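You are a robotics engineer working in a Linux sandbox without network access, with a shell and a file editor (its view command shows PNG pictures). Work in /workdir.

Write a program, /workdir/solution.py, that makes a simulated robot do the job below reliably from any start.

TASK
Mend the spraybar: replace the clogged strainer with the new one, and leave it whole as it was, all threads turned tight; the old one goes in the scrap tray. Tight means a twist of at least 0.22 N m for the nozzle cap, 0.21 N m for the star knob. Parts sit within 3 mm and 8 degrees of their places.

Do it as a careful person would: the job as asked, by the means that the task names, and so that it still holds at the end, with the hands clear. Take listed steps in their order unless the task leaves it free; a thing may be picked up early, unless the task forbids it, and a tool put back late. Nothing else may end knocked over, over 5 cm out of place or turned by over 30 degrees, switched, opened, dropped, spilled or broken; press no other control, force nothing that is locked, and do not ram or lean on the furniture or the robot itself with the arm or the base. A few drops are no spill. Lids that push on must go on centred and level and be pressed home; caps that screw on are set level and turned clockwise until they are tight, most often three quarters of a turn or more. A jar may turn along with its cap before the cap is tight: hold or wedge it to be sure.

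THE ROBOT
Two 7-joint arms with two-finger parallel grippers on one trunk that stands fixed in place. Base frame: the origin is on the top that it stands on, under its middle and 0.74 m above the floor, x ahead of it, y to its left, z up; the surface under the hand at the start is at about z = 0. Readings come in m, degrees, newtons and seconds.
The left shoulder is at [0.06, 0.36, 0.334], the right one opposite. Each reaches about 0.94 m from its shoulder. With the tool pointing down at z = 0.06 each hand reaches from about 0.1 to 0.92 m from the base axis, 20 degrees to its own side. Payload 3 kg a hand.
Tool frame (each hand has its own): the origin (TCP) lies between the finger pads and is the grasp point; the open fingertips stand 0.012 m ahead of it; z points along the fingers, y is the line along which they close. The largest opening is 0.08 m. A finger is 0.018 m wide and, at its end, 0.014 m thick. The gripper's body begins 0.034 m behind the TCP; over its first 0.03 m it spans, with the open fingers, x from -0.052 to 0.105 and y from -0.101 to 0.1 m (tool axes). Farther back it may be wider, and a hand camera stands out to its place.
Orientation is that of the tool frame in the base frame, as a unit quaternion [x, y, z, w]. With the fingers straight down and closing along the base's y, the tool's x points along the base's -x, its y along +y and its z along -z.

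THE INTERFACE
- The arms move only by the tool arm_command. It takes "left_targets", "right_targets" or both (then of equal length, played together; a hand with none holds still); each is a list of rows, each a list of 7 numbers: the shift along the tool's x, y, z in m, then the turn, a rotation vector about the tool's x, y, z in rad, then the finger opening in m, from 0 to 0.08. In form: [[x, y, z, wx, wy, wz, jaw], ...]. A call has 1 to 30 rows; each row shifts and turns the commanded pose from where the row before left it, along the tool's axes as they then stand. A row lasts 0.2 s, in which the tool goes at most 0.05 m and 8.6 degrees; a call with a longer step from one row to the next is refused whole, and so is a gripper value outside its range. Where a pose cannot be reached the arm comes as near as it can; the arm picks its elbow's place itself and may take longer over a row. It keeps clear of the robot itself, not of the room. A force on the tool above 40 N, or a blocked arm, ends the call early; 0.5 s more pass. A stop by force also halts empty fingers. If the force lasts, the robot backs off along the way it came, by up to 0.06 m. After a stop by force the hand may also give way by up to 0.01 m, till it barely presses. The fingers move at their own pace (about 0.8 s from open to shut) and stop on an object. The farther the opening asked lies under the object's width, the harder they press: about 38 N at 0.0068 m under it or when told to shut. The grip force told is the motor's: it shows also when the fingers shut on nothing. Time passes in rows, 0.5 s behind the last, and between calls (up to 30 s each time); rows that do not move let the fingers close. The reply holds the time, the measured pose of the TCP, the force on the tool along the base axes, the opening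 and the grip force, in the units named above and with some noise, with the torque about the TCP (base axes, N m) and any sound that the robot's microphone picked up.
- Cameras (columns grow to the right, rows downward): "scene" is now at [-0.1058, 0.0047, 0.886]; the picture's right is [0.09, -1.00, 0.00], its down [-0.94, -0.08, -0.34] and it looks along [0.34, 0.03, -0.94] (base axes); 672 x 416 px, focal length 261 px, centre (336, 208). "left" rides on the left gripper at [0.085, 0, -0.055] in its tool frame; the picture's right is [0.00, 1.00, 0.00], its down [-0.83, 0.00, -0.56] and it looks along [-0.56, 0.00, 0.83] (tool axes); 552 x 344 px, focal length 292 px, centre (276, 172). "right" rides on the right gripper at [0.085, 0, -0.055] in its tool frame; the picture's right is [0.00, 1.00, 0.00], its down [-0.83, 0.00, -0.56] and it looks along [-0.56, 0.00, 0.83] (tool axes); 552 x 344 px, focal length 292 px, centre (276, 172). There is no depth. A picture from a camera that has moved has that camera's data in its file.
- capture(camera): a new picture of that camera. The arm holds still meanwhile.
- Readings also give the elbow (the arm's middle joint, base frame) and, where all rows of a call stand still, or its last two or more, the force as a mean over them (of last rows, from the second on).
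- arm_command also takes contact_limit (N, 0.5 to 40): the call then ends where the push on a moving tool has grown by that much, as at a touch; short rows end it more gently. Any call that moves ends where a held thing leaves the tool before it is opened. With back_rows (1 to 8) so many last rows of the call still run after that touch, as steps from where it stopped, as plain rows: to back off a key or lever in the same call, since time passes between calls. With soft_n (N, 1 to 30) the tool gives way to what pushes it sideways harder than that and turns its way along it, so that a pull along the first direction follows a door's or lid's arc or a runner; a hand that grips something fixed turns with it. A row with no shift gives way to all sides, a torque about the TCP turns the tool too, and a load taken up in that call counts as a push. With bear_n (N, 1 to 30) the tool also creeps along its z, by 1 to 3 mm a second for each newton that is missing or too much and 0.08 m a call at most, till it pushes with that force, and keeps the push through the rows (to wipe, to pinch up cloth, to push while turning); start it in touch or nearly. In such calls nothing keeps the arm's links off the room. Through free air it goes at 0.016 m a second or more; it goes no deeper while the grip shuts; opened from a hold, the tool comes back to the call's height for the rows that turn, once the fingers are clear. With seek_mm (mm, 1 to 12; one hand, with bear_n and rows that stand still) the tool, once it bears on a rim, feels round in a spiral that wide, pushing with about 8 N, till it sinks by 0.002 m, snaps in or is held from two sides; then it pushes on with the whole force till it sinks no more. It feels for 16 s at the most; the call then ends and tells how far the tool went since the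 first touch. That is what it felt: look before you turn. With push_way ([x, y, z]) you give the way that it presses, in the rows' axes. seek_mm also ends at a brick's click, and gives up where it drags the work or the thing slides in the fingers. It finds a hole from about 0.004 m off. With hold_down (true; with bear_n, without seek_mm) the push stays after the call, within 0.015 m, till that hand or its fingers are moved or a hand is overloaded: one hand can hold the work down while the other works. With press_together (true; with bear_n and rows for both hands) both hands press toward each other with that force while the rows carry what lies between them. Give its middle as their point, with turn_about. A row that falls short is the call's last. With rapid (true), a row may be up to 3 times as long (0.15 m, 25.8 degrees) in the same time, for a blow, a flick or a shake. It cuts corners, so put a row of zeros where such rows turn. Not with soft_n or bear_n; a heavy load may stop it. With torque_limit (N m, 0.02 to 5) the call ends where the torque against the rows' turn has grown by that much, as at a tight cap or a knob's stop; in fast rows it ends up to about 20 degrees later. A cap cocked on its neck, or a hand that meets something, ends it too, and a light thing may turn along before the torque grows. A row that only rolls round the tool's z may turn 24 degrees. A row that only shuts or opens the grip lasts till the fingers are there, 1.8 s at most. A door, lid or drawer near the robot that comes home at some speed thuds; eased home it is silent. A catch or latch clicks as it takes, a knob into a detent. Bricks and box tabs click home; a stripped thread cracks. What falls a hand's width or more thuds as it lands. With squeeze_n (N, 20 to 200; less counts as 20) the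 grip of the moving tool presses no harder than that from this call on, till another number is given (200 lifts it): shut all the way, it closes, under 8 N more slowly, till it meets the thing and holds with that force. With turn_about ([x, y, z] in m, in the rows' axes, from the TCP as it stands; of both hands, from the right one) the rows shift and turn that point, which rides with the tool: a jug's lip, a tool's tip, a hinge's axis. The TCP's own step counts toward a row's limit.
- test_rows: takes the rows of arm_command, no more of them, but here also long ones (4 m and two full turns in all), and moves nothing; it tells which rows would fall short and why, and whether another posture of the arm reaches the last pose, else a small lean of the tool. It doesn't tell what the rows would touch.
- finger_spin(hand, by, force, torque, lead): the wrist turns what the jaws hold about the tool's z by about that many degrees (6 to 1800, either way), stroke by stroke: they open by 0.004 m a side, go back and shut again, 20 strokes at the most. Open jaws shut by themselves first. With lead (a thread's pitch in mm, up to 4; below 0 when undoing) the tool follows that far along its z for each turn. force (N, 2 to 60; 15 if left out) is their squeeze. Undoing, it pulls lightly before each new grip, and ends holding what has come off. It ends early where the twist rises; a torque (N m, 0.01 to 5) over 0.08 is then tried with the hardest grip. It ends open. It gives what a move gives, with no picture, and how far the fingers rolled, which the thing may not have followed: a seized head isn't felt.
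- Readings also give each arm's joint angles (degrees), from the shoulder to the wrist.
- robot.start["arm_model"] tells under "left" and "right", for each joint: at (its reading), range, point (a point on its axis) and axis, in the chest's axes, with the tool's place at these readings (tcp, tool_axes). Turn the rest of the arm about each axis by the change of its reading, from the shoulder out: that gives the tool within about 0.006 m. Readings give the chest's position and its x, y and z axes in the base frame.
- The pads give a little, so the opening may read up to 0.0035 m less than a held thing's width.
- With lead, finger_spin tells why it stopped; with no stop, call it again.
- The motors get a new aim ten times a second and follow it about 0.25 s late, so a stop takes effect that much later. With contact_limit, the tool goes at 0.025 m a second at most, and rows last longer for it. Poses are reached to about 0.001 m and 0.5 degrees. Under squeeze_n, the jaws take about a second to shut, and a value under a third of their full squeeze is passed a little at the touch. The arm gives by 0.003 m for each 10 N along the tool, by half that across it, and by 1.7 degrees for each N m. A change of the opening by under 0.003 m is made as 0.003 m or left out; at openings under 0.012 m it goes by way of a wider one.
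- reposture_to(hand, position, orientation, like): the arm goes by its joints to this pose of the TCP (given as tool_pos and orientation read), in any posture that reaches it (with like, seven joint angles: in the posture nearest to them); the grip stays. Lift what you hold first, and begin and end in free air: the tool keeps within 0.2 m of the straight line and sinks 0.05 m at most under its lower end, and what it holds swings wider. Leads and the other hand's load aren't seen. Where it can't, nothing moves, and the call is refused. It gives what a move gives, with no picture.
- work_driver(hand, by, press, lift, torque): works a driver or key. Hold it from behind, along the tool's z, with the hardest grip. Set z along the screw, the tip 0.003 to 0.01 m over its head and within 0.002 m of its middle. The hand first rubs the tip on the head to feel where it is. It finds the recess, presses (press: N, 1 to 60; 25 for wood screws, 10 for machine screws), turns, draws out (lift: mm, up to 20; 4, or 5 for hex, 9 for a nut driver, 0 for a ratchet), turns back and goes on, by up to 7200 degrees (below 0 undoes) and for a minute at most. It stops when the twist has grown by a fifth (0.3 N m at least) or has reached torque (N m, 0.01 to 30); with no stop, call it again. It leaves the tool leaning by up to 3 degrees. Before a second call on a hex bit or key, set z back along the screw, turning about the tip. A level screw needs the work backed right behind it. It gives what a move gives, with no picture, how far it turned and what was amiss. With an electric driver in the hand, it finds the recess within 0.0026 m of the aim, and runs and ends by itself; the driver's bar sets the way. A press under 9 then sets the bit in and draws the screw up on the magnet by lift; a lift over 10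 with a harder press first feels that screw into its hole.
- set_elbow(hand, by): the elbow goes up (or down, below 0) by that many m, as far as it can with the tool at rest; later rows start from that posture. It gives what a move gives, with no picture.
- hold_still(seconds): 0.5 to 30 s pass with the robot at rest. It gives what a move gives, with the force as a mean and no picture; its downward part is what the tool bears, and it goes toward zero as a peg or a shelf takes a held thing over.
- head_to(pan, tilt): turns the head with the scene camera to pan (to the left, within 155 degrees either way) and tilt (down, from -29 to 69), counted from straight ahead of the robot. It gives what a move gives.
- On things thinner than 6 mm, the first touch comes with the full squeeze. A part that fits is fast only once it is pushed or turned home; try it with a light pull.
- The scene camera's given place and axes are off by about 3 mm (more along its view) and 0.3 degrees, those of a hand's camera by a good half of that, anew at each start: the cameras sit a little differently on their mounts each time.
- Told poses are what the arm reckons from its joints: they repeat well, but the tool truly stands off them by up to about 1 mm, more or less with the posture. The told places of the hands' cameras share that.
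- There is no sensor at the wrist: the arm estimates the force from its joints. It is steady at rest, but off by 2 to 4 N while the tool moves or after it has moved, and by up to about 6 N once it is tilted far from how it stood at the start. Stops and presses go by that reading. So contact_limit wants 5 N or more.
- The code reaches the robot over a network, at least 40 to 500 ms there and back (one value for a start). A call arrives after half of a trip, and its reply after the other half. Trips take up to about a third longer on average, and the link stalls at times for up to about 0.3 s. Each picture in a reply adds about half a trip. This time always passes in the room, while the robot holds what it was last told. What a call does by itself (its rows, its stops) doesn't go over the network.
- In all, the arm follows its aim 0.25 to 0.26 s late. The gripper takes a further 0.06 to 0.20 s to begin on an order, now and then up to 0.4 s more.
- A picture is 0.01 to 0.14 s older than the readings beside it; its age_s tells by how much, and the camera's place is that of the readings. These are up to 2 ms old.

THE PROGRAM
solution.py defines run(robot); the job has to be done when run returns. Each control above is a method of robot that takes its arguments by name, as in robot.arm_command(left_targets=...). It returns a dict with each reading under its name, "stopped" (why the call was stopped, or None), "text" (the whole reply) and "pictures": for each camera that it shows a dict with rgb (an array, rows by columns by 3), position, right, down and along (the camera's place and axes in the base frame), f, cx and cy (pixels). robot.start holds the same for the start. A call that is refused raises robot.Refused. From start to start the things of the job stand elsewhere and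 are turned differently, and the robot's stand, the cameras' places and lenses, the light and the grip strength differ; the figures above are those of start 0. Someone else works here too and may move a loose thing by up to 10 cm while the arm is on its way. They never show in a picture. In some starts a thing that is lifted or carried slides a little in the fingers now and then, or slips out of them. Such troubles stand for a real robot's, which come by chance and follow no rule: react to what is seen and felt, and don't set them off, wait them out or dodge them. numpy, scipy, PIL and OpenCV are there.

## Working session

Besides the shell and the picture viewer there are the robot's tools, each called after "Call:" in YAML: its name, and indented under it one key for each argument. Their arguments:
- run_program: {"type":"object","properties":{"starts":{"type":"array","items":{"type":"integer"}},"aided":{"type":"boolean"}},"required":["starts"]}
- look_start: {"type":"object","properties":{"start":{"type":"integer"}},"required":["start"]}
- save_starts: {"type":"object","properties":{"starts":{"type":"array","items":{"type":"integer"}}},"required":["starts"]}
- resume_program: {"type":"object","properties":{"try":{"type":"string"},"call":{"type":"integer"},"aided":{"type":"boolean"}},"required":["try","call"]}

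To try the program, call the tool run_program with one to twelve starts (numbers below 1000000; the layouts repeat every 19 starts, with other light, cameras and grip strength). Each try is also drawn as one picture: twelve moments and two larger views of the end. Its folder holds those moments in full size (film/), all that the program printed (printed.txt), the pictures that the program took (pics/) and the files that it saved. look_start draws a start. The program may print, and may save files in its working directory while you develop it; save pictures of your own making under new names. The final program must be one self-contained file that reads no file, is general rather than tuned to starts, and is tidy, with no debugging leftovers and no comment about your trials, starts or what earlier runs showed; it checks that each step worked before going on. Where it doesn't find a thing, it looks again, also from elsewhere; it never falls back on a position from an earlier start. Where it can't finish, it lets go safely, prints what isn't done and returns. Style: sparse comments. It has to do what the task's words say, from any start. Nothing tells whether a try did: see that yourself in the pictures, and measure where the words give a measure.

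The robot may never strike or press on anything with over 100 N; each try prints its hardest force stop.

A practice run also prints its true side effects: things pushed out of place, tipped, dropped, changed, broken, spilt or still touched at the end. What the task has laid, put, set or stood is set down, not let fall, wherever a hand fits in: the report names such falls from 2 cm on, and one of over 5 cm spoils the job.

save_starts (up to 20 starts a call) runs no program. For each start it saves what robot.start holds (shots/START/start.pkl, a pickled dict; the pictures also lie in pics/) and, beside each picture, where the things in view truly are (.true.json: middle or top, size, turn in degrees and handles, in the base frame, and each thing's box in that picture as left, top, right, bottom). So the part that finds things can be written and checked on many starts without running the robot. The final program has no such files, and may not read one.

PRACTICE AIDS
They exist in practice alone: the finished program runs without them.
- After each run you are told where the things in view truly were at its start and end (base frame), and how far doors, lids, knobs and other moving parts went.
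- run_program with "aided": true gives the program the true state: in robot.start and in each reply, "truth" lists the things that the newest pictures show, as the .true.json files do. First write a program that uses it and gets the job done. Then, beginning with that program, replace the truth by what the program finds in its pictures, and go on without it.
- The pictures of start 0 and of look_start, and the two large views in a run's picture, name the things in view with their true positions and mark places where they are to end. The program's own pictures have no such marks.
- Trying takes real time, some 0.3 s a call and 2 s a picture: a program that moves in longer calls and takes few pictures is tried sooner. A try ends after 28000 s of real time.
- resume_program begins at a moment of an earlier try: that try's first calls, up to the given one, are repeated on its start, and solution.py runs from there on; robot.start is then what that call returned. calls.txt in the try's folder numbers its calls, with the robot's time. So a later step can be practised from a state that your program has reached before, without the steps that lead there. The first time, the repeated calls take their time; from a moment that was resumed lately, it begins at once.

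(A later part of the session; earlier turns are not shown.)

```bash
    pads = PAD * np.stack([np.ones(len(p)), width, np.ones(len(p))], 1)[:, None] @ R.transpose(0, 2, 1)
    if axis[2] > -0.9:
        p += np.outer(np.maximum(0, kind.lowest - ((p - part.foot)[:, None] + pads).dot(axis).min(1)) * ~endwise, axis)
    jaw = width + (0.007 if tight else 0.012) + 0.016 * np.where(endwise, np.sqrt(1 - skew.clip(0, 1) ** 2), skew)
    floor = part.foot[2] - part.rise(part.axes) + 0.002
    p[:, 2] = np.maximum(p[:, 2], floor - (fingers(jaw) @ R[:, 2, :, None]).min((1, 2)))

    cost = 1.6 * np.abs(np.sin(np.radians(tilt))) + np.abs(roll) / 12 + 4 * np.where(endwise, 1, skew)
    if kind.length:
        return p, R, jaw, cost + 30 * np.abs(offset)
    bite = np.where(endwise, 1.0, bitten(part, p, R))
    good = (endwise | (skew < 0.43)) & (bite > 0.3)
    return p[good], R[good], jaw[good], (cost + 3 * (1 - bite) + 100 * np.abs(offset))[good]


def bitten(part, p, R):
    """The share of the part's band that the worse placed of the two pads covers."""
    axis = part.axes[:, 2]
    across = R[:, :, 1] - np.outer(R[:, :, 1] @ axis, axis)
    band = part.foot + np.outer(np.linspace(*part.kind.band, 12), axis)
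    shares = []
    for side in (-0.5, 0.5):
        x, _, z = ((band + (side * part.kind.width * across - p)[:, None]) @ R).transpose(2, 0, 1)
        shares.append(((np.abs(x) < 0.0075) & (np.abs(z - 0.001) < 0.0107)).mean(1))
    return np.minimum(*shares)


def best_rest(part, hold, level):
    """(Cost, tilt of the tool) for putting a part so held down on that level, as nearly upright as the hand allows."""
    tilts = np.arange(-45, 65, 0.25)
    R = facing(0, tilts)
    axes = R @ hold.axes
    slope = np.degrees(np.arcsin(axes[:, 2, 2].clip(-1, 1)))
    miss = np.abs(slope[:, None] - part.kind.slopes)
    cost = np.where(miss < 13, miss / 5 + (90 - np.array(part.kind.slopes)) / 12, np.inf).min(1) + np.abs(tilts) / 50
    z = level + part.rise(axes) - R[:, 2] @ hold.foot
    cost[(z + (R[:, 2] @ HAND.T).min(1) < 0.005) | (z + (R[:, 2] @ fingers(0.0).T).min(1) < level)] = np.inf
    return cost.min(), tilts[cost.argmin()]
E
cat > job.py <<'E'


BENCH = lattice(np.arange(6, 66), np.arange(-72, 73), [0]).reshape(60, -1, 3) * 0.01
SURVEY = {'right': (((0.47, -0.38), 10), ((0.30, -0.03), 25)), 'left': (((0.45, 0.45), 12), ((0.29, 0.22), 27))}
HOVER = 0.035
TWIST = 0.4


class Lost(Trouble):
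    """The part is not in the hand, or not where it was thought to be."""


def looking_at(point, away, R):
    """Where the TCP is when the hand's camera has the point in the middle of its picture."""
    return point - R @ (CAMERA_AT + away * CAMERA_ALONG)


def tightness(gap, least):
    return np.where(gap < least, np.inf, 3 * np.maximum(0, 1 - gap / 0.02) ** 2)


class Job:
    def __init__(self, robot):
        self.arms = [Arm(robot, 'right'), Arm(robot, 'left')]
        self.room = Room(self.arms)
        self.arm = self.held = self.hold = self.bar = self.bar_axes = None
        self.bare = np.zeros(BENCH.shape[:2], bool)
        self.knobs = [Part('right knob', KNOB), Part('left knob', KNOB)]
        self.guard, self.cap, self.tip = Part('guard', GUARD), Part('cap', CAP), Part('tip', TIP)
        self.old, self.new = Part('clogged strainer', CLOGGED), Part('new strainer', STRAINER)
        self.tray, self.block = Part('tray', TRAY), Part('block', BLOCK)
        self.room.parts = [*self.knobs, self.guard, self.cap, self.tip, self.old, self.new, self.tray, self.block]

    # Moving about

    def use(self, arm):
        if arm is not self.arm:
            if self.arm:
                self.home()
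                self.arm.posture(PARKED_JOINTS)
            self.arm = arm
            arm.posture(READY_JOINTS)

    def home(self):
        if not self.go(*(v[0] for v in self.arm.chain.forward(READY_JOINTS)[:2])):
            self.arm.move(np.maximum(self.arm.p, [-1, -1, 0.3]), contact_limit=15)
        self.arm.posture(READY_JOINTS)

    def way(self, p, R, lift=0.0):
        """Poses that lead to `lift` above (p, R), from where the arm can go on down; or None."""
        arm = self.arm
        points = [HAND, fingers(arm.opening if self.held else arm.jaw)]
        if self.held:
            points.append(self.hold.foot + self.held.skin @ self.hold.axes.T)
        ways = self.room.ways(arm, p + lift * UP, R, np.vstack(points), self.room.prisms(arm, [self.held]),
                              0.018 if self.held else 0.04)
        return next((poses for poses in islice(ways, 3) if arm.can_follow(poses + [(p, R)])), None)

    def go(self, p, R, lift=0.0, jaw=None):
        """Travels to `lift` above the pose; tells whether it got there."""
        arm = self.arm
        if jaw is not None and not self.held:
            arm.jaw = min(0.08, float(jaw))
        for _ in range(2):
            poses = self.way(p, R, lift)
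            if poses is None:
                return False
            arrived = arm.follow(poses)
            self.feel_hold()
            if arrived:
                return True
            arm.move(np.maximum(arm.p, [-1, -1, 0.2]), contact_limit=15)
            arm.posture(arm.chain.inverse(arm.p, arm.R)[0][0])
        return False

    def go_best(self, p, R, costs, lift=0.0, jaws=0.08):
        """Travels to the cheapest of the poses that an arm gets to; gives its index, or None."""
        for arm in sorted(costs, key=lambda arm: costs[arm].min(initial=np.inf)):
            cost = costs[arm].copy()
            for _ in range(min(14, np.isfinite(cost).sum())):
                k = cost.argmin()
                self.use(arm)
                if self.go(p[k], R[k], lift, np.broadcast_to(jaws, len(p))[k]):
                    return k
                cost += 0.7 * (swing(R, R[k]) < 12)
                cost[k] = np.inf
        return None

    def rate(self, arm, p, R, points, without=(), least=0.003):
        """A cost for each pose, infinite where the hand doesn't fit or reach."""
        cost = tightness(clearance(p, R, points, self.room.prisms(arm, without)), least)
        cost[p[:, 2] + (R[:, 2] @ HAND.T).min(1) < 0.004] = np.inf
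        for at in (p, np.maximum(p, [-1, -1, 0.15])):
            fits = np.isfinite(cost)
            if fits.any():
                cost[fits] += self.room.strain(arm, at[fits], R[fits]) / 2
        return cost + 0.6 * (arm is not self.arm)

    # Looking

    def survey(self):
        for arm in self.arms:
            hub, z = arm.chain.shoulder, np.clip(arm.p[2], 0.30, 0.35)
            out = unit((arm.p - hub) * [1, 1, 0])
            arm.follow([(np.r_[(arm.p - 0.03 * out)[:2], z], arm.R), (np.r_[(hub + 0.37 * out)[:2], 0.34], arm.R)], jaw=0.08)
        self.arms[1].posture(PARKED_JOINTS)
        views = []
        for shift in ((0, 0), (-0.03, 0.1), (-0.03, -0.1)):
            for arm in self.arms:
                if self.arm:
                    self.arm.posture(PARKED_JOINTS)
                self.arm = arm
                arm.posture(READY_JOINTS)
                for place, tilt in SURVEY[arm.name]:
                    arm.move(looking_at(np.r_[np.add(place, shift), 0], 0.54, facing(0, tilt)), facing(0, tilt))
                    views.append(arm.look())
                arm.posture(READY_JOINTS)
            count, middle, yaw = max(map(find_bar, views), key=lambda found: found[0])
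            if count > 3.3:
                break
        else:
            raise Trouble('the spraybar was not found')
        self.set_bar(middle, about_z(yaw))
        for knob, x in zip(self.knobs, STUDS):
            knob.assign(middle + x * self.bar_axes[:, 0], self.bar_axes)
        leaflet = find_leaflet(views, middle, self.bar_axes)
        if leaflet:
            self.room.add_leaflet(*leaflet)
        for part in (self.tray, self.block, self.new):
            self.spot(part, views)
        for view in views:
            pixels = view.project(BENCH)
            self.bare |= view.inside(pixels) & (pixels[..., 1] < 245) & (view.lookup(view.saturation, pixels) < 0.15)

    def set_bar(self, middle, axes):
        self.bar, self.bar_axes = middle, axes
        self.room.add_bar(middle, axes)
        self.guard.assign(middle, axes)

    def lookalikes(self, part):
        """Places and radii of other things of the part's colour."""
        others = [(other.foot + other.axes[:, 2] * other.outline[:, 2].mean(), 0.012) for other in self.room.parts
                  if other is not part and other.foot is not None and other.kind.colour == part.kind.colour]
        if part.kind.colour == 'gold':
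            others += [(self.bar + self.bar_axes @ [x, 0, z], 0.012) for x in NOZZLES for z in (0.075, 0.098)]
            others.append((self.bar + self.bar_axes @ [-0.228, 0, 0.04], 0.015))
        return others

    def spot(self, part, views, within=np.inf):
        """Notes where the part rests, if one of the pictures shows it."""
        if part.kind is GUARD:
            match, foot, axes = max((find_guard(view, part.foot, part.axes, min(within, 0.2)) for view in views),
                                    key=lambda found: found[0])
            found = match > 0.3
        else:
            supports = [] if part.kind.length else [
                other.prism()._replace(top=TRAY_FLOOR) if other is self.tray else other.prism()
                for other in (self.guard, self.tray, self.block) if other.foot is not None]
            misfit, foot, axes = min((find_resting(view, part, within, self.lookalikes(part), supports) for view in views),
                                     key=lambda found: found[0])
            found = misfit < 1.2 and self.on_bench(foot)
            if found and min(axes[2, 2], part.axes[2, 2]) > 0.95 and not part.kind.length:
                axes = about_z(heading(part.axes[:, 0]))
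        if found:
            part.foot, part.axes, part.mounted = foot, axes, False
        return found

    def spot_on_seat(self, part, view):
        """Notes how high the part sits on its seat, if the picture shows it there."""
        kind = part.kind
        above = kind.thread or 0.006
        match, foot, _ = refine(view, kind, part.seat + above / 2 * UP, self.bar_axes, self.bar_axes,
                                [0.002, 0.002, above / 2 + 0.005, 0])
        if match > 0.45:
            part.foot, part.mounted = np.r_[part.seat[:2], foot[2]], True
            if part.axes[2, 2] < 0.99 or kind is GUARD:
                part.axes = self.bar_axes
        return match > 0.45

    def on_bench(self, point):
        prisms = self.room.things.get('leaflet', []) + self.room.things['back']
        return abs(point[1]) < 0.75 and distance(point + 0.01 * UP, prisms) > 0

    def view_of(self, point, away, yaws=YAWS):
        """A picture of the point from the handiest direction, or None if there is none."""
        turns = lattice(yaws, (0, 15, 30))
        R = facing(turns[:, 0], turns[:, 1])
        p = looking_at(point, away, R)
        sight = point + np.linspace(0.035 / away, 1, 40)[:, None, None] * (p + R @ CAMERA_AT - point)
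        hidden = distance(sight, self.room.prisms(without=[part for part in self.room.parts if not part.mounted])).min(0) < 0.008
        base = np.where(p[:, 2] > 0.36, np.inf, 2.0 * hidden + 0.5 * (p[:, 2] > 0.3))
        costs = {arm: base + self.rate(arm, p, R, np.vstack([HAND, fingers(0.08)]), least=0.012)
                 + (swing(R, arm.R) / 350 if arm is self.arm else 0.9) for arm in ([self.arm] if self.held else self.arms)}
        return None if self.go_best(p, R, costs) is None else self.arm.look()

    def search(self, part):
        """Looks for a part, from close by its last place first and then farther afield."""
        last = self.bar + 0.2 * self.bar_axes[:, 0] if part.foot is None else part.foot * [1, 1, 0]
        looks = [(last, 0.3, YAWS)] + [(last, 0.33, YAWS[k:k + 4]) for k in range(0, 24, 4)]
        looks += [(self.bar + self.bar_axes @ [x, y, 0], 0.45, YAWS) for y in (0.08, -0.12) for x in (0.3, 0.0, -0.3)]
        by_seat = part.seat is not None and apart(last, part.seat) < 0.03
        for count, (point, away, yaws) in enumerate(looks):
            if by_seat and count in (0, 3):
                view = self.view_of(part.seat + part.kind.height * UP, 0.17, YAWS[count * 4:count * 4 + 12] if count else YAWS)
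                if view and self.spot_on_seat(part, view):
                    return
            view = self.view_of(point, away, yaws)
            if view and self.spot(part, [view], 0.15 if count < 3 and part.foot is not None else np.inf):
                for thing in (self.tray, self.block):
                    self.spot(thing, [view], 0.15)
                return
        raise Trouble(f'the {part.name} was not found')

    def calibrate(self, knob):
        """Finds how the hand's camera sits from pictures of a knob from several sides."""
        arm, top, working = self.arm, knob.foot + KNOB.height * UP, self.arm.told[1]
        views, pixels = [], []
        for offsets in ([0], [-105, -85, -65], [105, 85, 65], [0]):
            R = about_z(offsets) @ working
            p = np.tile(top + (0.024 if views else 0.06) * UP, (len(R), 1))
            cost = self.rate(arm, p, R, HAND, least=0.01) + np.arange(len(R))
            if self.go_best(p, R, {arm: cost}) is not None:
                view = arm.look()
                foot, misfit = find_level(view, knob, top - KNOB.height * UP, 0.02)
                if misfit < 2.0:
                    top = foot + KNOB.height * UP
                    views.append(view)
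                    pixels.append(view.project(top))
        if len(views) < 3:
            return

        def misses(x):
            for view in views:
                view.remount(x[:6])
            seen = [view.project([x[6], x[7], top[2]]) - pixel for view, pixel in zip(views, pixels)]
            return np.r_[np.concatenate(seen) / 0.7, x[:3] / 0.002, x[3:6] / 0.003]
        x = least_squares(misses, np.r_[np.zeros(6), top[:2]], x_scale=0.001, loss='soft_l1').x
        arm.mount = x[:6]
        knob.assign(x[6:], knob.axes)

    # Taking hold

    def placings(self, arm, part, hold, places, yaws):
        """Poses of the tool, and their costs, that put a part so held down at the places."""
        cost, tilt = best_rest(part, hold, places[0, 2])
        R = facing(yaws, tilt)
        p = places + part.rise(R[0] @ hold.axes) * UP - R @ hold.foot
        return p, R, cost + self.rate(arm, p, R, HAND, [part])

    def goals(self, part, goal):
        """Places, and yaws of the tool there."""
        if goal == 'tray':
            options = lattice([-0.025, 0, 0.025], [-0.015, 0, 0.015], YAWS[::2])
            return self.tray.foot + (options * [1, 1, 0]) @ self.tray.axes.T + TRAY_FLOOR * UP, options[:, 2]
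        yaws = heading(self.bar_axes[:, 0]) + (np.array([0.0, 180.0]) if part.kind is GUARD else YAWS)
        return np.tile(part.seat + part.kind.thread * UP, (len(yaws), 1)), yaws

    def onward(self, arm, part, p, R, cost, goal):
        """Adds to the costs of the best grips what it takes to reach the goal with them; the others get infinite."""
        total, known = np.full(len(cost), np.inf), {}
        for k in np.argsort(cost)[:np.isfinite(cost).sum()]:
            hold = clamped(part, part.foot, part.axes, p[k], R[k])
            key = tuple(hold.axes[:, 2].round(2))
            if key not in known and cost[k] < total.min() + 1:
                if goal is None:
                    known[key] = best_rest(part, hold, 0.0)[0]
                elif goal == 'tray' or hold.lean < (2 if part.kind.thread else 16):
                    known[key] = self.placings(arm, part, hold, *self.goals(part, goal))[2].min()
            total[k] = cost[k] + known.get(key, np.inf)
        return total + 1.5 * (goal == 'seat' and arm is not part.finder)

    def hover(self, part, goal, failed):
        """Goes over the part; gives the pose and opening for a grip, and whether that grip will do for the goal."""
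        for tight, least in ((False, 0.004), (True, 0.001)):
            p, R, jaw, cost = grips(part, tight)
            cost = cost + sum(2.0 * (swing(R, bad) < 10) for bad in failed)
            prisms = self.room.prisms(without=[part])
            if not part.mounted:
                cost += tightness(clearance(p, R, fingers(jaw), prisms), least)
            fits = np.flatnonzero(np.isfinite(cost))
            if len(fits) > 600:
                fits = fits[np.argsort(cost[fits] + tightness(clearance(p[fits], R[fits], HAND, prisms), least))[:1500]]
            p, R, jaw, cost = p[fits], R[fits], jaw[fits], cost[fits]
            if len(fits):
                costs = {arm: cost + self.rate(arm, p, R, HAND, [part], least) for arm in self.arms}
                for aim in dict.fromkeys([None if tight and goal == 'seat' else goal, None]):
                    options = {arm: self.onward(arm, part, p, R, cost, aim) for arm, cost in costs.items()}
                    k = self.go_best(p, R, options, HOVER, jaw + 0.018 * (not tight))
                    if k is not None:
                        return p[k], R[k], jaw[k], aim == goal
        return None

    def take(self, part, goal):
        """Grips a part and lifts it clear; tells whether this grip will do for the goal."""
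        if part.mounted and part.kind.thread:
            self.unscrew(part)
            return goal is None
        failed, searched = [], False
        for _ in range(9):
            if part.foot is None:
                self.search(part)
            grip = self.hover(part, goal, failed)
            if grip is None:
                self.make_room(part)
                continue
            (p, R, jaw, direct), arm, foot, axes = grip, self.arm, part.foot, part.axes
            if not part.mounted:
                if not (self.spot(part, [arm.look()], 0.012 if part.kind is GUARD else 0.15) or searched):
                    self.search(part)
                    searched = True
                    continue
                if np.linalg.norm(part.foot - foot) > 0.004 or swing(part.axes, axes) > 9:
                    continue
                change = about_z(heading((part.axes @ axes.T)[:, 0]))
                p, R = part.foot + change @ (p - foot), change @ R
            arm.move(p + HOVER / 2 * UP, R, jaw=jaw)
            if arm.move(p, step=0.004, contact_limit=12):
                arm.settle(p, R)
                arm.move(p, jaw=0.0, squeeze_n=40 if part.kind is GUARD else 25)
                if arm.opening > 0.75 * part.kind.width:
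                    self.grasped(part, clamped(part, part.foot, part.axes, arm.p, arm.R))
                    return direct
                arm.move(p, jaw=jaw)
            arm.move(p + HOVER * UP, step=0.01)
            failed.append(R)
            searched = False
        raise Trouble(f'could not grip the {part.name}')

    def make_room(self, part):
        """Moves the nearest of the other parts that have been put down out of the way."""
        others = [other for other in (*self.knobs, self.guard, self.cap, self.tip, self.new)
                  if other is not part and other.foot is not None and not other.mounted]
        gaps = [distance(part.middle * [1, 1, 0], [other.prism()]) for other in others]
        if min(gaps, default=1) > 0.08:
            raise Trouble(f'no hand fits at the {part.name}')
        self.bring(others[np.argmin(gaps)], None, wanted=part)

    def grasped(self, part, hold):
        self.held, self.hold = part, hold
        rise = part.kind.seat + part.kind.entry - self.held_pose()[0][2] if part.mounted else 0.006
        part.mounted = False
        self.arm.shift((max(rise, 0.0) + 0.008) * UP, step=0.008)
        self.feel_hold()
        if hold.lean > 2:
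            self.look_at_hold([0.003, 0.0015, 0.006, 12])

    def held_pose(self):
        return self.arm.p + self.arm.R @ self.hold.foot, self.arm.R @ self.hold.axes

    def feel_hold(self):
        part = self.held
        if part and self.arm.opening < 0.5 * part.kind.width:
            foot, axes = self.held_pose()
            self.held, part.foot, part.axes = None, foot * [1, 1, 0], about_z(heading(axes[:, 0]))
            raise Lost(f'the {part.name} slipped out')

    def look_at_hold(self, leeway=(0.0015, 0.0015, 0.012, 6)):
        """Notes how the held part has slid and swung in the fingers."""
        arm, part = self.arm, self.held
        across = unit(np.cross(UP, arm.R[:, 1]))
        frame = np.array([across, arm.R[:, 1], np.cross(across, arm.R[:, 1])]).T
        before = self.held_pose()
        match, foot, axes = refine(arm.look(), part.kind, *before, frame, np.multiply(leeway, [1, 1, 1, 0.5 if part.kind is GUARD else 1]))
        if match > 0.45:
            if swing(axes, before[1]) < (1 if part.kind is GUARD else 4):
                foot, axes = foot + (axes - before[1])[:, 2] * part.kind.height / 2, before[1]
            self.hold = clamped(part, foot, axes, arm.p, arm.R)

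    # Setting down

    def lower(self, part, place, yaw):
        """Lowers the held part onto the place beneath it; tells how far above that it has stopped."""
        arm = self.arm
        self.look_at_hold()
        p, R, _ = (v[0] for v in self.placings(arm, part, self.hold, place[None], np.array([yaw])))
        arm.settle(np.r_[p[:2], max(arm.told[0][2], p[2] + 0.005)], R)
        arm.move(p - 0.002 * UP, step=0.0025, contact_limit=8)
        self.feel_hold()
        return arm.p[2] - p[2]

    def let_go(self):
        arm, part = self.arm, self.held
        part.foot, part.axes = self.held_pose()
        self.held, arm.told = None, (arm.p, arm.R)
        arm.move(arm.p, jaw=arm.opening + 0.013)

    def set_down(self, part, place, yaw):
        """Tells whether the place was free."""
        if self.lower(part, place, yaw) > 0.012:
            self.arm.shift(0.02 * UP, step=0.008)
            return False
        self.let_go()
        self.arm.shift(HOVER * UP, step=0.012)
        if not self.spot(part, [self.arm.look()], 0.012 if part.kind is GUARD else 0.1):
            self.search(part)
        return True

    def free_places(self, part, wanted, shared):
        """Places for the held part on bare bench, well apart from the rest, with yaws of the tool and costs."""
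        places = BENCH[::2, ::2].reshape(-1, 3)
        for arm in self.arms if shared else [self.arm]:
            places = places[np.abs(apart(places, arm.chain.shoulder) - 0.555) < 0.2]
        turns = wrap(YAWS[::2])
        now = heading([self.arm.R[1, 1], -self.arm.R[0, 1]])
        places, yaws = np.repeat(places, len(turns), 0), now + np.tile(turns, len(places))
        shape = part.skin[::2] if part.kind is GUARD else circle(part.kind.radius + 0.005, 0.0, 8)
        points = places[:, None] + shape @ about_z(yaws).transpose(0, 2, 1)
        cells = np.rint((points - BENCH[0, 0])[..., :2] / 0.01).astype(int).clip(0, np.array(self.bare.shape) - 1)
        room = distance(points, self.room.prisms(without=[part]), 0.08).min(1)
        loose = [other.prism() for other in self.room.parts if other is not part and other.foot is not None and not other.mounted]
        good = self.bare[cells[..., 0], cells[..., 1]].all(1) & (room > 0.02) & (distance(points, loose, 0.05).min(1) > 0.04)
        for other in (self.new, wanted):
            if other not in (part, None) and other.foot is not None and not other.mounted:
                good &= apart(points, other.foot).min(1) > 0.1
        cost = 6 * apart(places, self.arm.p if shared else part.seat) + (30 if shared else 12) * (0.08 - room)
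        cost += np.abs(yaws - now) / (60 if part.kind is GUARD else 600)
        order = np.argsort(np.where(good, cost, np.inf))[:min(good.sum(), 2500)]
        return places[order], yaws[order], cost[order]

    def park(self, part, wanted=None, shared=False):
        """Puts the held part down on the bench, away from the wanted one; if shared, where both arms reach it."""
        places, yaws, cost = self.free_places(part, wanted, shared)
        if len(places):
            p, R, strain = self.placings(self.arm, part, self.hold, places, yaws)
            cost, options = cost + strain, []
            while np.isfinite(cost).any() and len(options) < 8:
                k = cost.argmin()
                poses = self.way(p[k], R[k], 0.016)
                if poses:
                    options.append((cost[k] + 8 * max(at[2] for at, _ in poses), k))
                cost[apart(places, places[k]) < 0.07] = np.inf
            for _, k in sorted(options):
                if self.go(p[k], R[k], 0.016) and self.set_down(part, places[k], yaws[k]):
                    return
        if not shared:
            raise Trouble(f'no room for the {part.name}')
        self.park(part, wanted)

    def in_tray(self, part):
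        floor = self.tray.prism()
        return distance(part.middle * [1, 1, 0], [floor._replace(half=np.subtract(floor.half, 0.005))]) == 0

    def discard(self, part):
        """Sets the held part down in the tray; tells whether it has."""
        for _ in range(3):
            places, yaws = self.goals(part, 'tray')
            p, R, cost = self.placings(self.arm, part, self.hold, places, yaws)
            k = self.go_best(p, R, {self.arm: cost + 15 * apart(places, self.tray.foot)}, 0.06)
            if k is None:
                return False
            expected = self.tray.foot
            if not self.spot(self.tray, [self.arm.look()], 0.15):
                self.search(self.tray)
            elif apart(self.tray.foot, expected) < 0.01:
                self.arm.move(p[k] + 0.016 * UP, step=0.015)
                self.feel_hold()
                return self.set_down(part, places[k], yaws[k])
        return False

    def seat(self, part):
        """Lowers the held part into its place on the bar, feeling for the way in if it catches; tells whether it is in."""
        arm, kind = self.arm, part.kind
        places, yaws = self.goals(part, 'seat')
        p, R, cost = self.placings(arm, part, self.hold, places, yaws)
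        lift = kind.entry - kind.thread + 0.014
        k = self.go_best(p, R, {arm: cost + 0.3 * np.abs(R[:, :, 0] @ self.bar_axes[:, 0]) + swing(R, arm.R) / 1000}, lift)
        if k is None:
            return False
        allowed = {STRAINER: 0.012, TIP: 0.0028, KNOB: 0.002}.get(kind, 0.004)

        def caught():
            self.look_at_hold()
            return self.held_pose()[0][2] > places[k, 2] + allowed
        if self.lower(part, places[k], yaws[k]) > allowed and caught():
            arm.follow([arm.told], rest=2, bear_n=8, seek_mm=4, push_way=(arm.told[1].T @ -UP).tolist())
            arm.told = arm.p, arm.R
            self.feel_hold()
            if caught() and kind is not KNOB:
                arm.shift(lift * UP, step=0.008)
                return False
        part.mounted = True
        return True

    def bring(self, part, goal, wanted=None):
        """Takes a part to its goal: 'seat', 'tray', or None for a free place on the bench."""
        for _ in range(9):
            try:
                direct = self.take(part, goal)
                if goal is None:
                    return self.park(part, wanted)
                if not (direct and (self.seat(part) if goal == 'seat' else self.discard(part))):
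                    self.park(part, shared=True)
            except Lost as trouble:
                print(trouble)
                self.arm.move(np.maximum(self.arm.p + 0.03 * UP, [-1, -1, 0.1]), jaw=0.08, step=0.02)
                self.search(part)
                if goal is None and not part.mounted and distance(part.middle * [1, 1, 0], self.room.prisms(without=[part])) > 0.05:
                    return None
            if part.mounted if goal == 'seat' else goal == 'tray' and self.in_tray(part):
                return None
        raise Trouble(f'could not bring the {part.name} to its place')

    # Threads

    def upright_over(self, part, lift):
        """Brings the handiest arm, fingers down and open, over the part's seat, turned so that the wrist has room to roll."""
        R = facing(heading(self.bar_axes[:, 0]) + YAWS)
        p = np.tile(part.foot + part.kind.grip * UP, (len(R), 1))
        costs = {}
        for arm in self.arms:
            cost = self.rate(arm, p, R, HAND, [part])
            costs[arm] = cost + sum(np.roll(cost.clip(0, 5), k) for k in range(-3, 4)) / 3
            costs[arm] -= 2.0 * (arm is part.finder or (part.kind is KNOB and arm.mount is None))
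        if self.go_best(p, R, costs, lift) is None:
            raise Trouble(f'the {part.name} is out of reach')

    def straddle(self, part):
        """Puts the open fingers round a threaded part on the bar, on its axis."""
        kind = part.kind
        self.upright_over(part, 0.06 if kind is KNOB else 0.03)
        arm, R = self.arm, self.arm.told[1]
        if part.finder is None:
            part.finder = arm
            if arm.mount is None and kind is KNOB:
                self.calibrate(part)
            else:
                for lift in (0.06, 0.026) if kind is KNOB else (0.03,):
                    self.go(part.seat + kind.grip * UP, R, lift)
                    place, misfit = find_level(arm.look(), part, part.seat, 0.02 if kind is KNOB else 0.008)
                    if misfit < 2:
                        part.assign(place, part.axes)
        self.go(part.foot + kind.grip * UP, R, 0.026, kind.width + 0.016)
        arm.settle(part.foot + kind.grip * UP, R)

    def unscrew(self, part):
        self.straddle(part)
        arm, kind = self.arm, part.kind
        for _ in range(5):
            if 'come off' in arm.spin(by=-1080, force=30, torque=1.0, lead=-kind.pitch):
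                return self.grasped(part, clamped(part, arm.p - kind.grip * UP, part.axes, arm.p, arm.R))
        raise Trouble(f'the {part.name} does not come off')

    def tighten(self, part):
        """Turns the part down its thread; tells whether the twist rose to the torque at the end of it."""
        kind = part.kind
        if self.held and (self.hold.lean > 3 or abs(self.hold.foot[2] - kind.grip) > 0.004):
            self.let_go()
            part.foot = np.r_[part.seat[:2], part.foot[2]]
            self.arm.shift(HOVER * UP, step=0.012)
        if not self.held:
            self.straddle(part)
        self.held, arm = None, self.arm
        end = arm.p[2] - kind.thread
        for _ in range(5):
            if 'torque asked' in arm.spin(by=1080, force=25, torque=TWIST, lead=kind.pitch):
                return arm.p[2] < end + 0.4 * kind.thread
            if arm.p[2] < end - 0.005:
                break
        return False

    # The job

    def find_clogged(self):
        for x in (0.0, 0.08, -0.08):
            view = self.view_of(self.bar + self.bar_axes @ [x, 0, 0.05], 0.3)
            if view:
                tag = (view.on_level(np.argwhere(view.mask('orange'))[:, ::-1], 0.048) - self.bar) @ self.bar_axes
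                along = tag[(np.abs(tag[:, 1]) < 0.035), 0]
                votes = (np.abs(along[:, None] - NOZZLES) < 0.04).sum(0)
                if votes.max() > 40 and votes.max() > 0.7 * votes.sum():
                    self.spot(self.new, [view], 0.12)
                    return NOZZLES[votes.argmax()]
        raise Trouble('the tag on the clogged nozzle was not found')

    def remove_guard(self):
        right, left = (knob.seat * [1, 1, 0] for knob in self.knobs)
        self.set_bar((left + right) / 2, about_z(heading(left - right)))
        self.bring(self.guard, None)
        self.guard.finder = self.arm

    def remove_cap(self):
        x = self.find_clogged()
        self.room.add_bar(self.bar, self.bar_axes, opened=x)
        for part in (self.cap, self.tip, self.old):
            part.assign(self.bar + x * self.bar_axes[:, 0], self.bar_axes)
        self.bring(self.cap, None)
        for part in (self.tip, self.old, self.new):
            part.assign(self.cap.seat, self.bar_axes, mounted=part is not self.new)
            part.finder = self.cap.finder

    def discard_old(self):
        if self.tray.foot is None:
            self.search(self.tray)
        self.bring(self.old, 'tray')

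    def fit(self, part):
        """Puts a part back on the bar and makes sure that it is home."""
        for _ in range(4):
            self.bring(part, 'seat')
            if part.kind.thread:
                tight = self.tighten(part)
            elif self.held:
                self.let_go()
            if part.kind.thread or self.arm.p[2] < part.seat[2] + part.kind.grip + 0.02:
                self.arm.shift(HOVER * UP, step=0.012)
            if not self.spot_on_seat(part, self.arm.look()):
                self.search(part)
            if part.mounted and (tight if part.kind.thread else part.foot[2] < part.seat[2] + 0.003):
                part.foot = part.seat
                return
        raise Trouble(f'the {part.name} does not go home')

    def steps(self):
        return [('find the spraybar', self.survey),
                *((f'take off the {knob.name}', partial(self.bring, knob, None)) for knob in self.knobs),
                ('take off the guard', self.remove_guard),
                ('take off the cap', self.remove_cap),
                ('take out the tip', partial(self.bring, self.tip, None)),
                ('put the clogged strainer in the tray', self.discard_old),
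                *((f'fit the {part.name}', partial(self.fit, part))
                  for part in (self.new, self.tip, self.cap, self.guard, *self.knobs[::-1]))]

    def stand_down(self):
        """Puts down whatever is in the hand and moves clear."""
        with suppress(Trouble):
            if self.held:
                self.park(self.held)
        if self.arm and not self.held:
            self.home()


def run(robot):
    job = Job(robot)
    steps = job.steps()
    try:
        while steps:
            steps[0][1]()
            steps.pop(0)
    except (Trouble, robot.Refused) as trouble:
        print(f'Stopped: {trouble}. Not done:', '; '.join(name for name, _ in steps))
    with suppress(robot.Refused):
        job.stand_down()
E
sed -i 's/^from dataclasses import dataclass, replace/from contextlib import suppress\nfrom dataclasses import dataclass, replace\nfrom functools import partial/' kin.py
sed -i 's/find.py room.py job.py/find.py room.py grip.py job.py/' build.sh; sh build.sh
```

```text
(no output)
```

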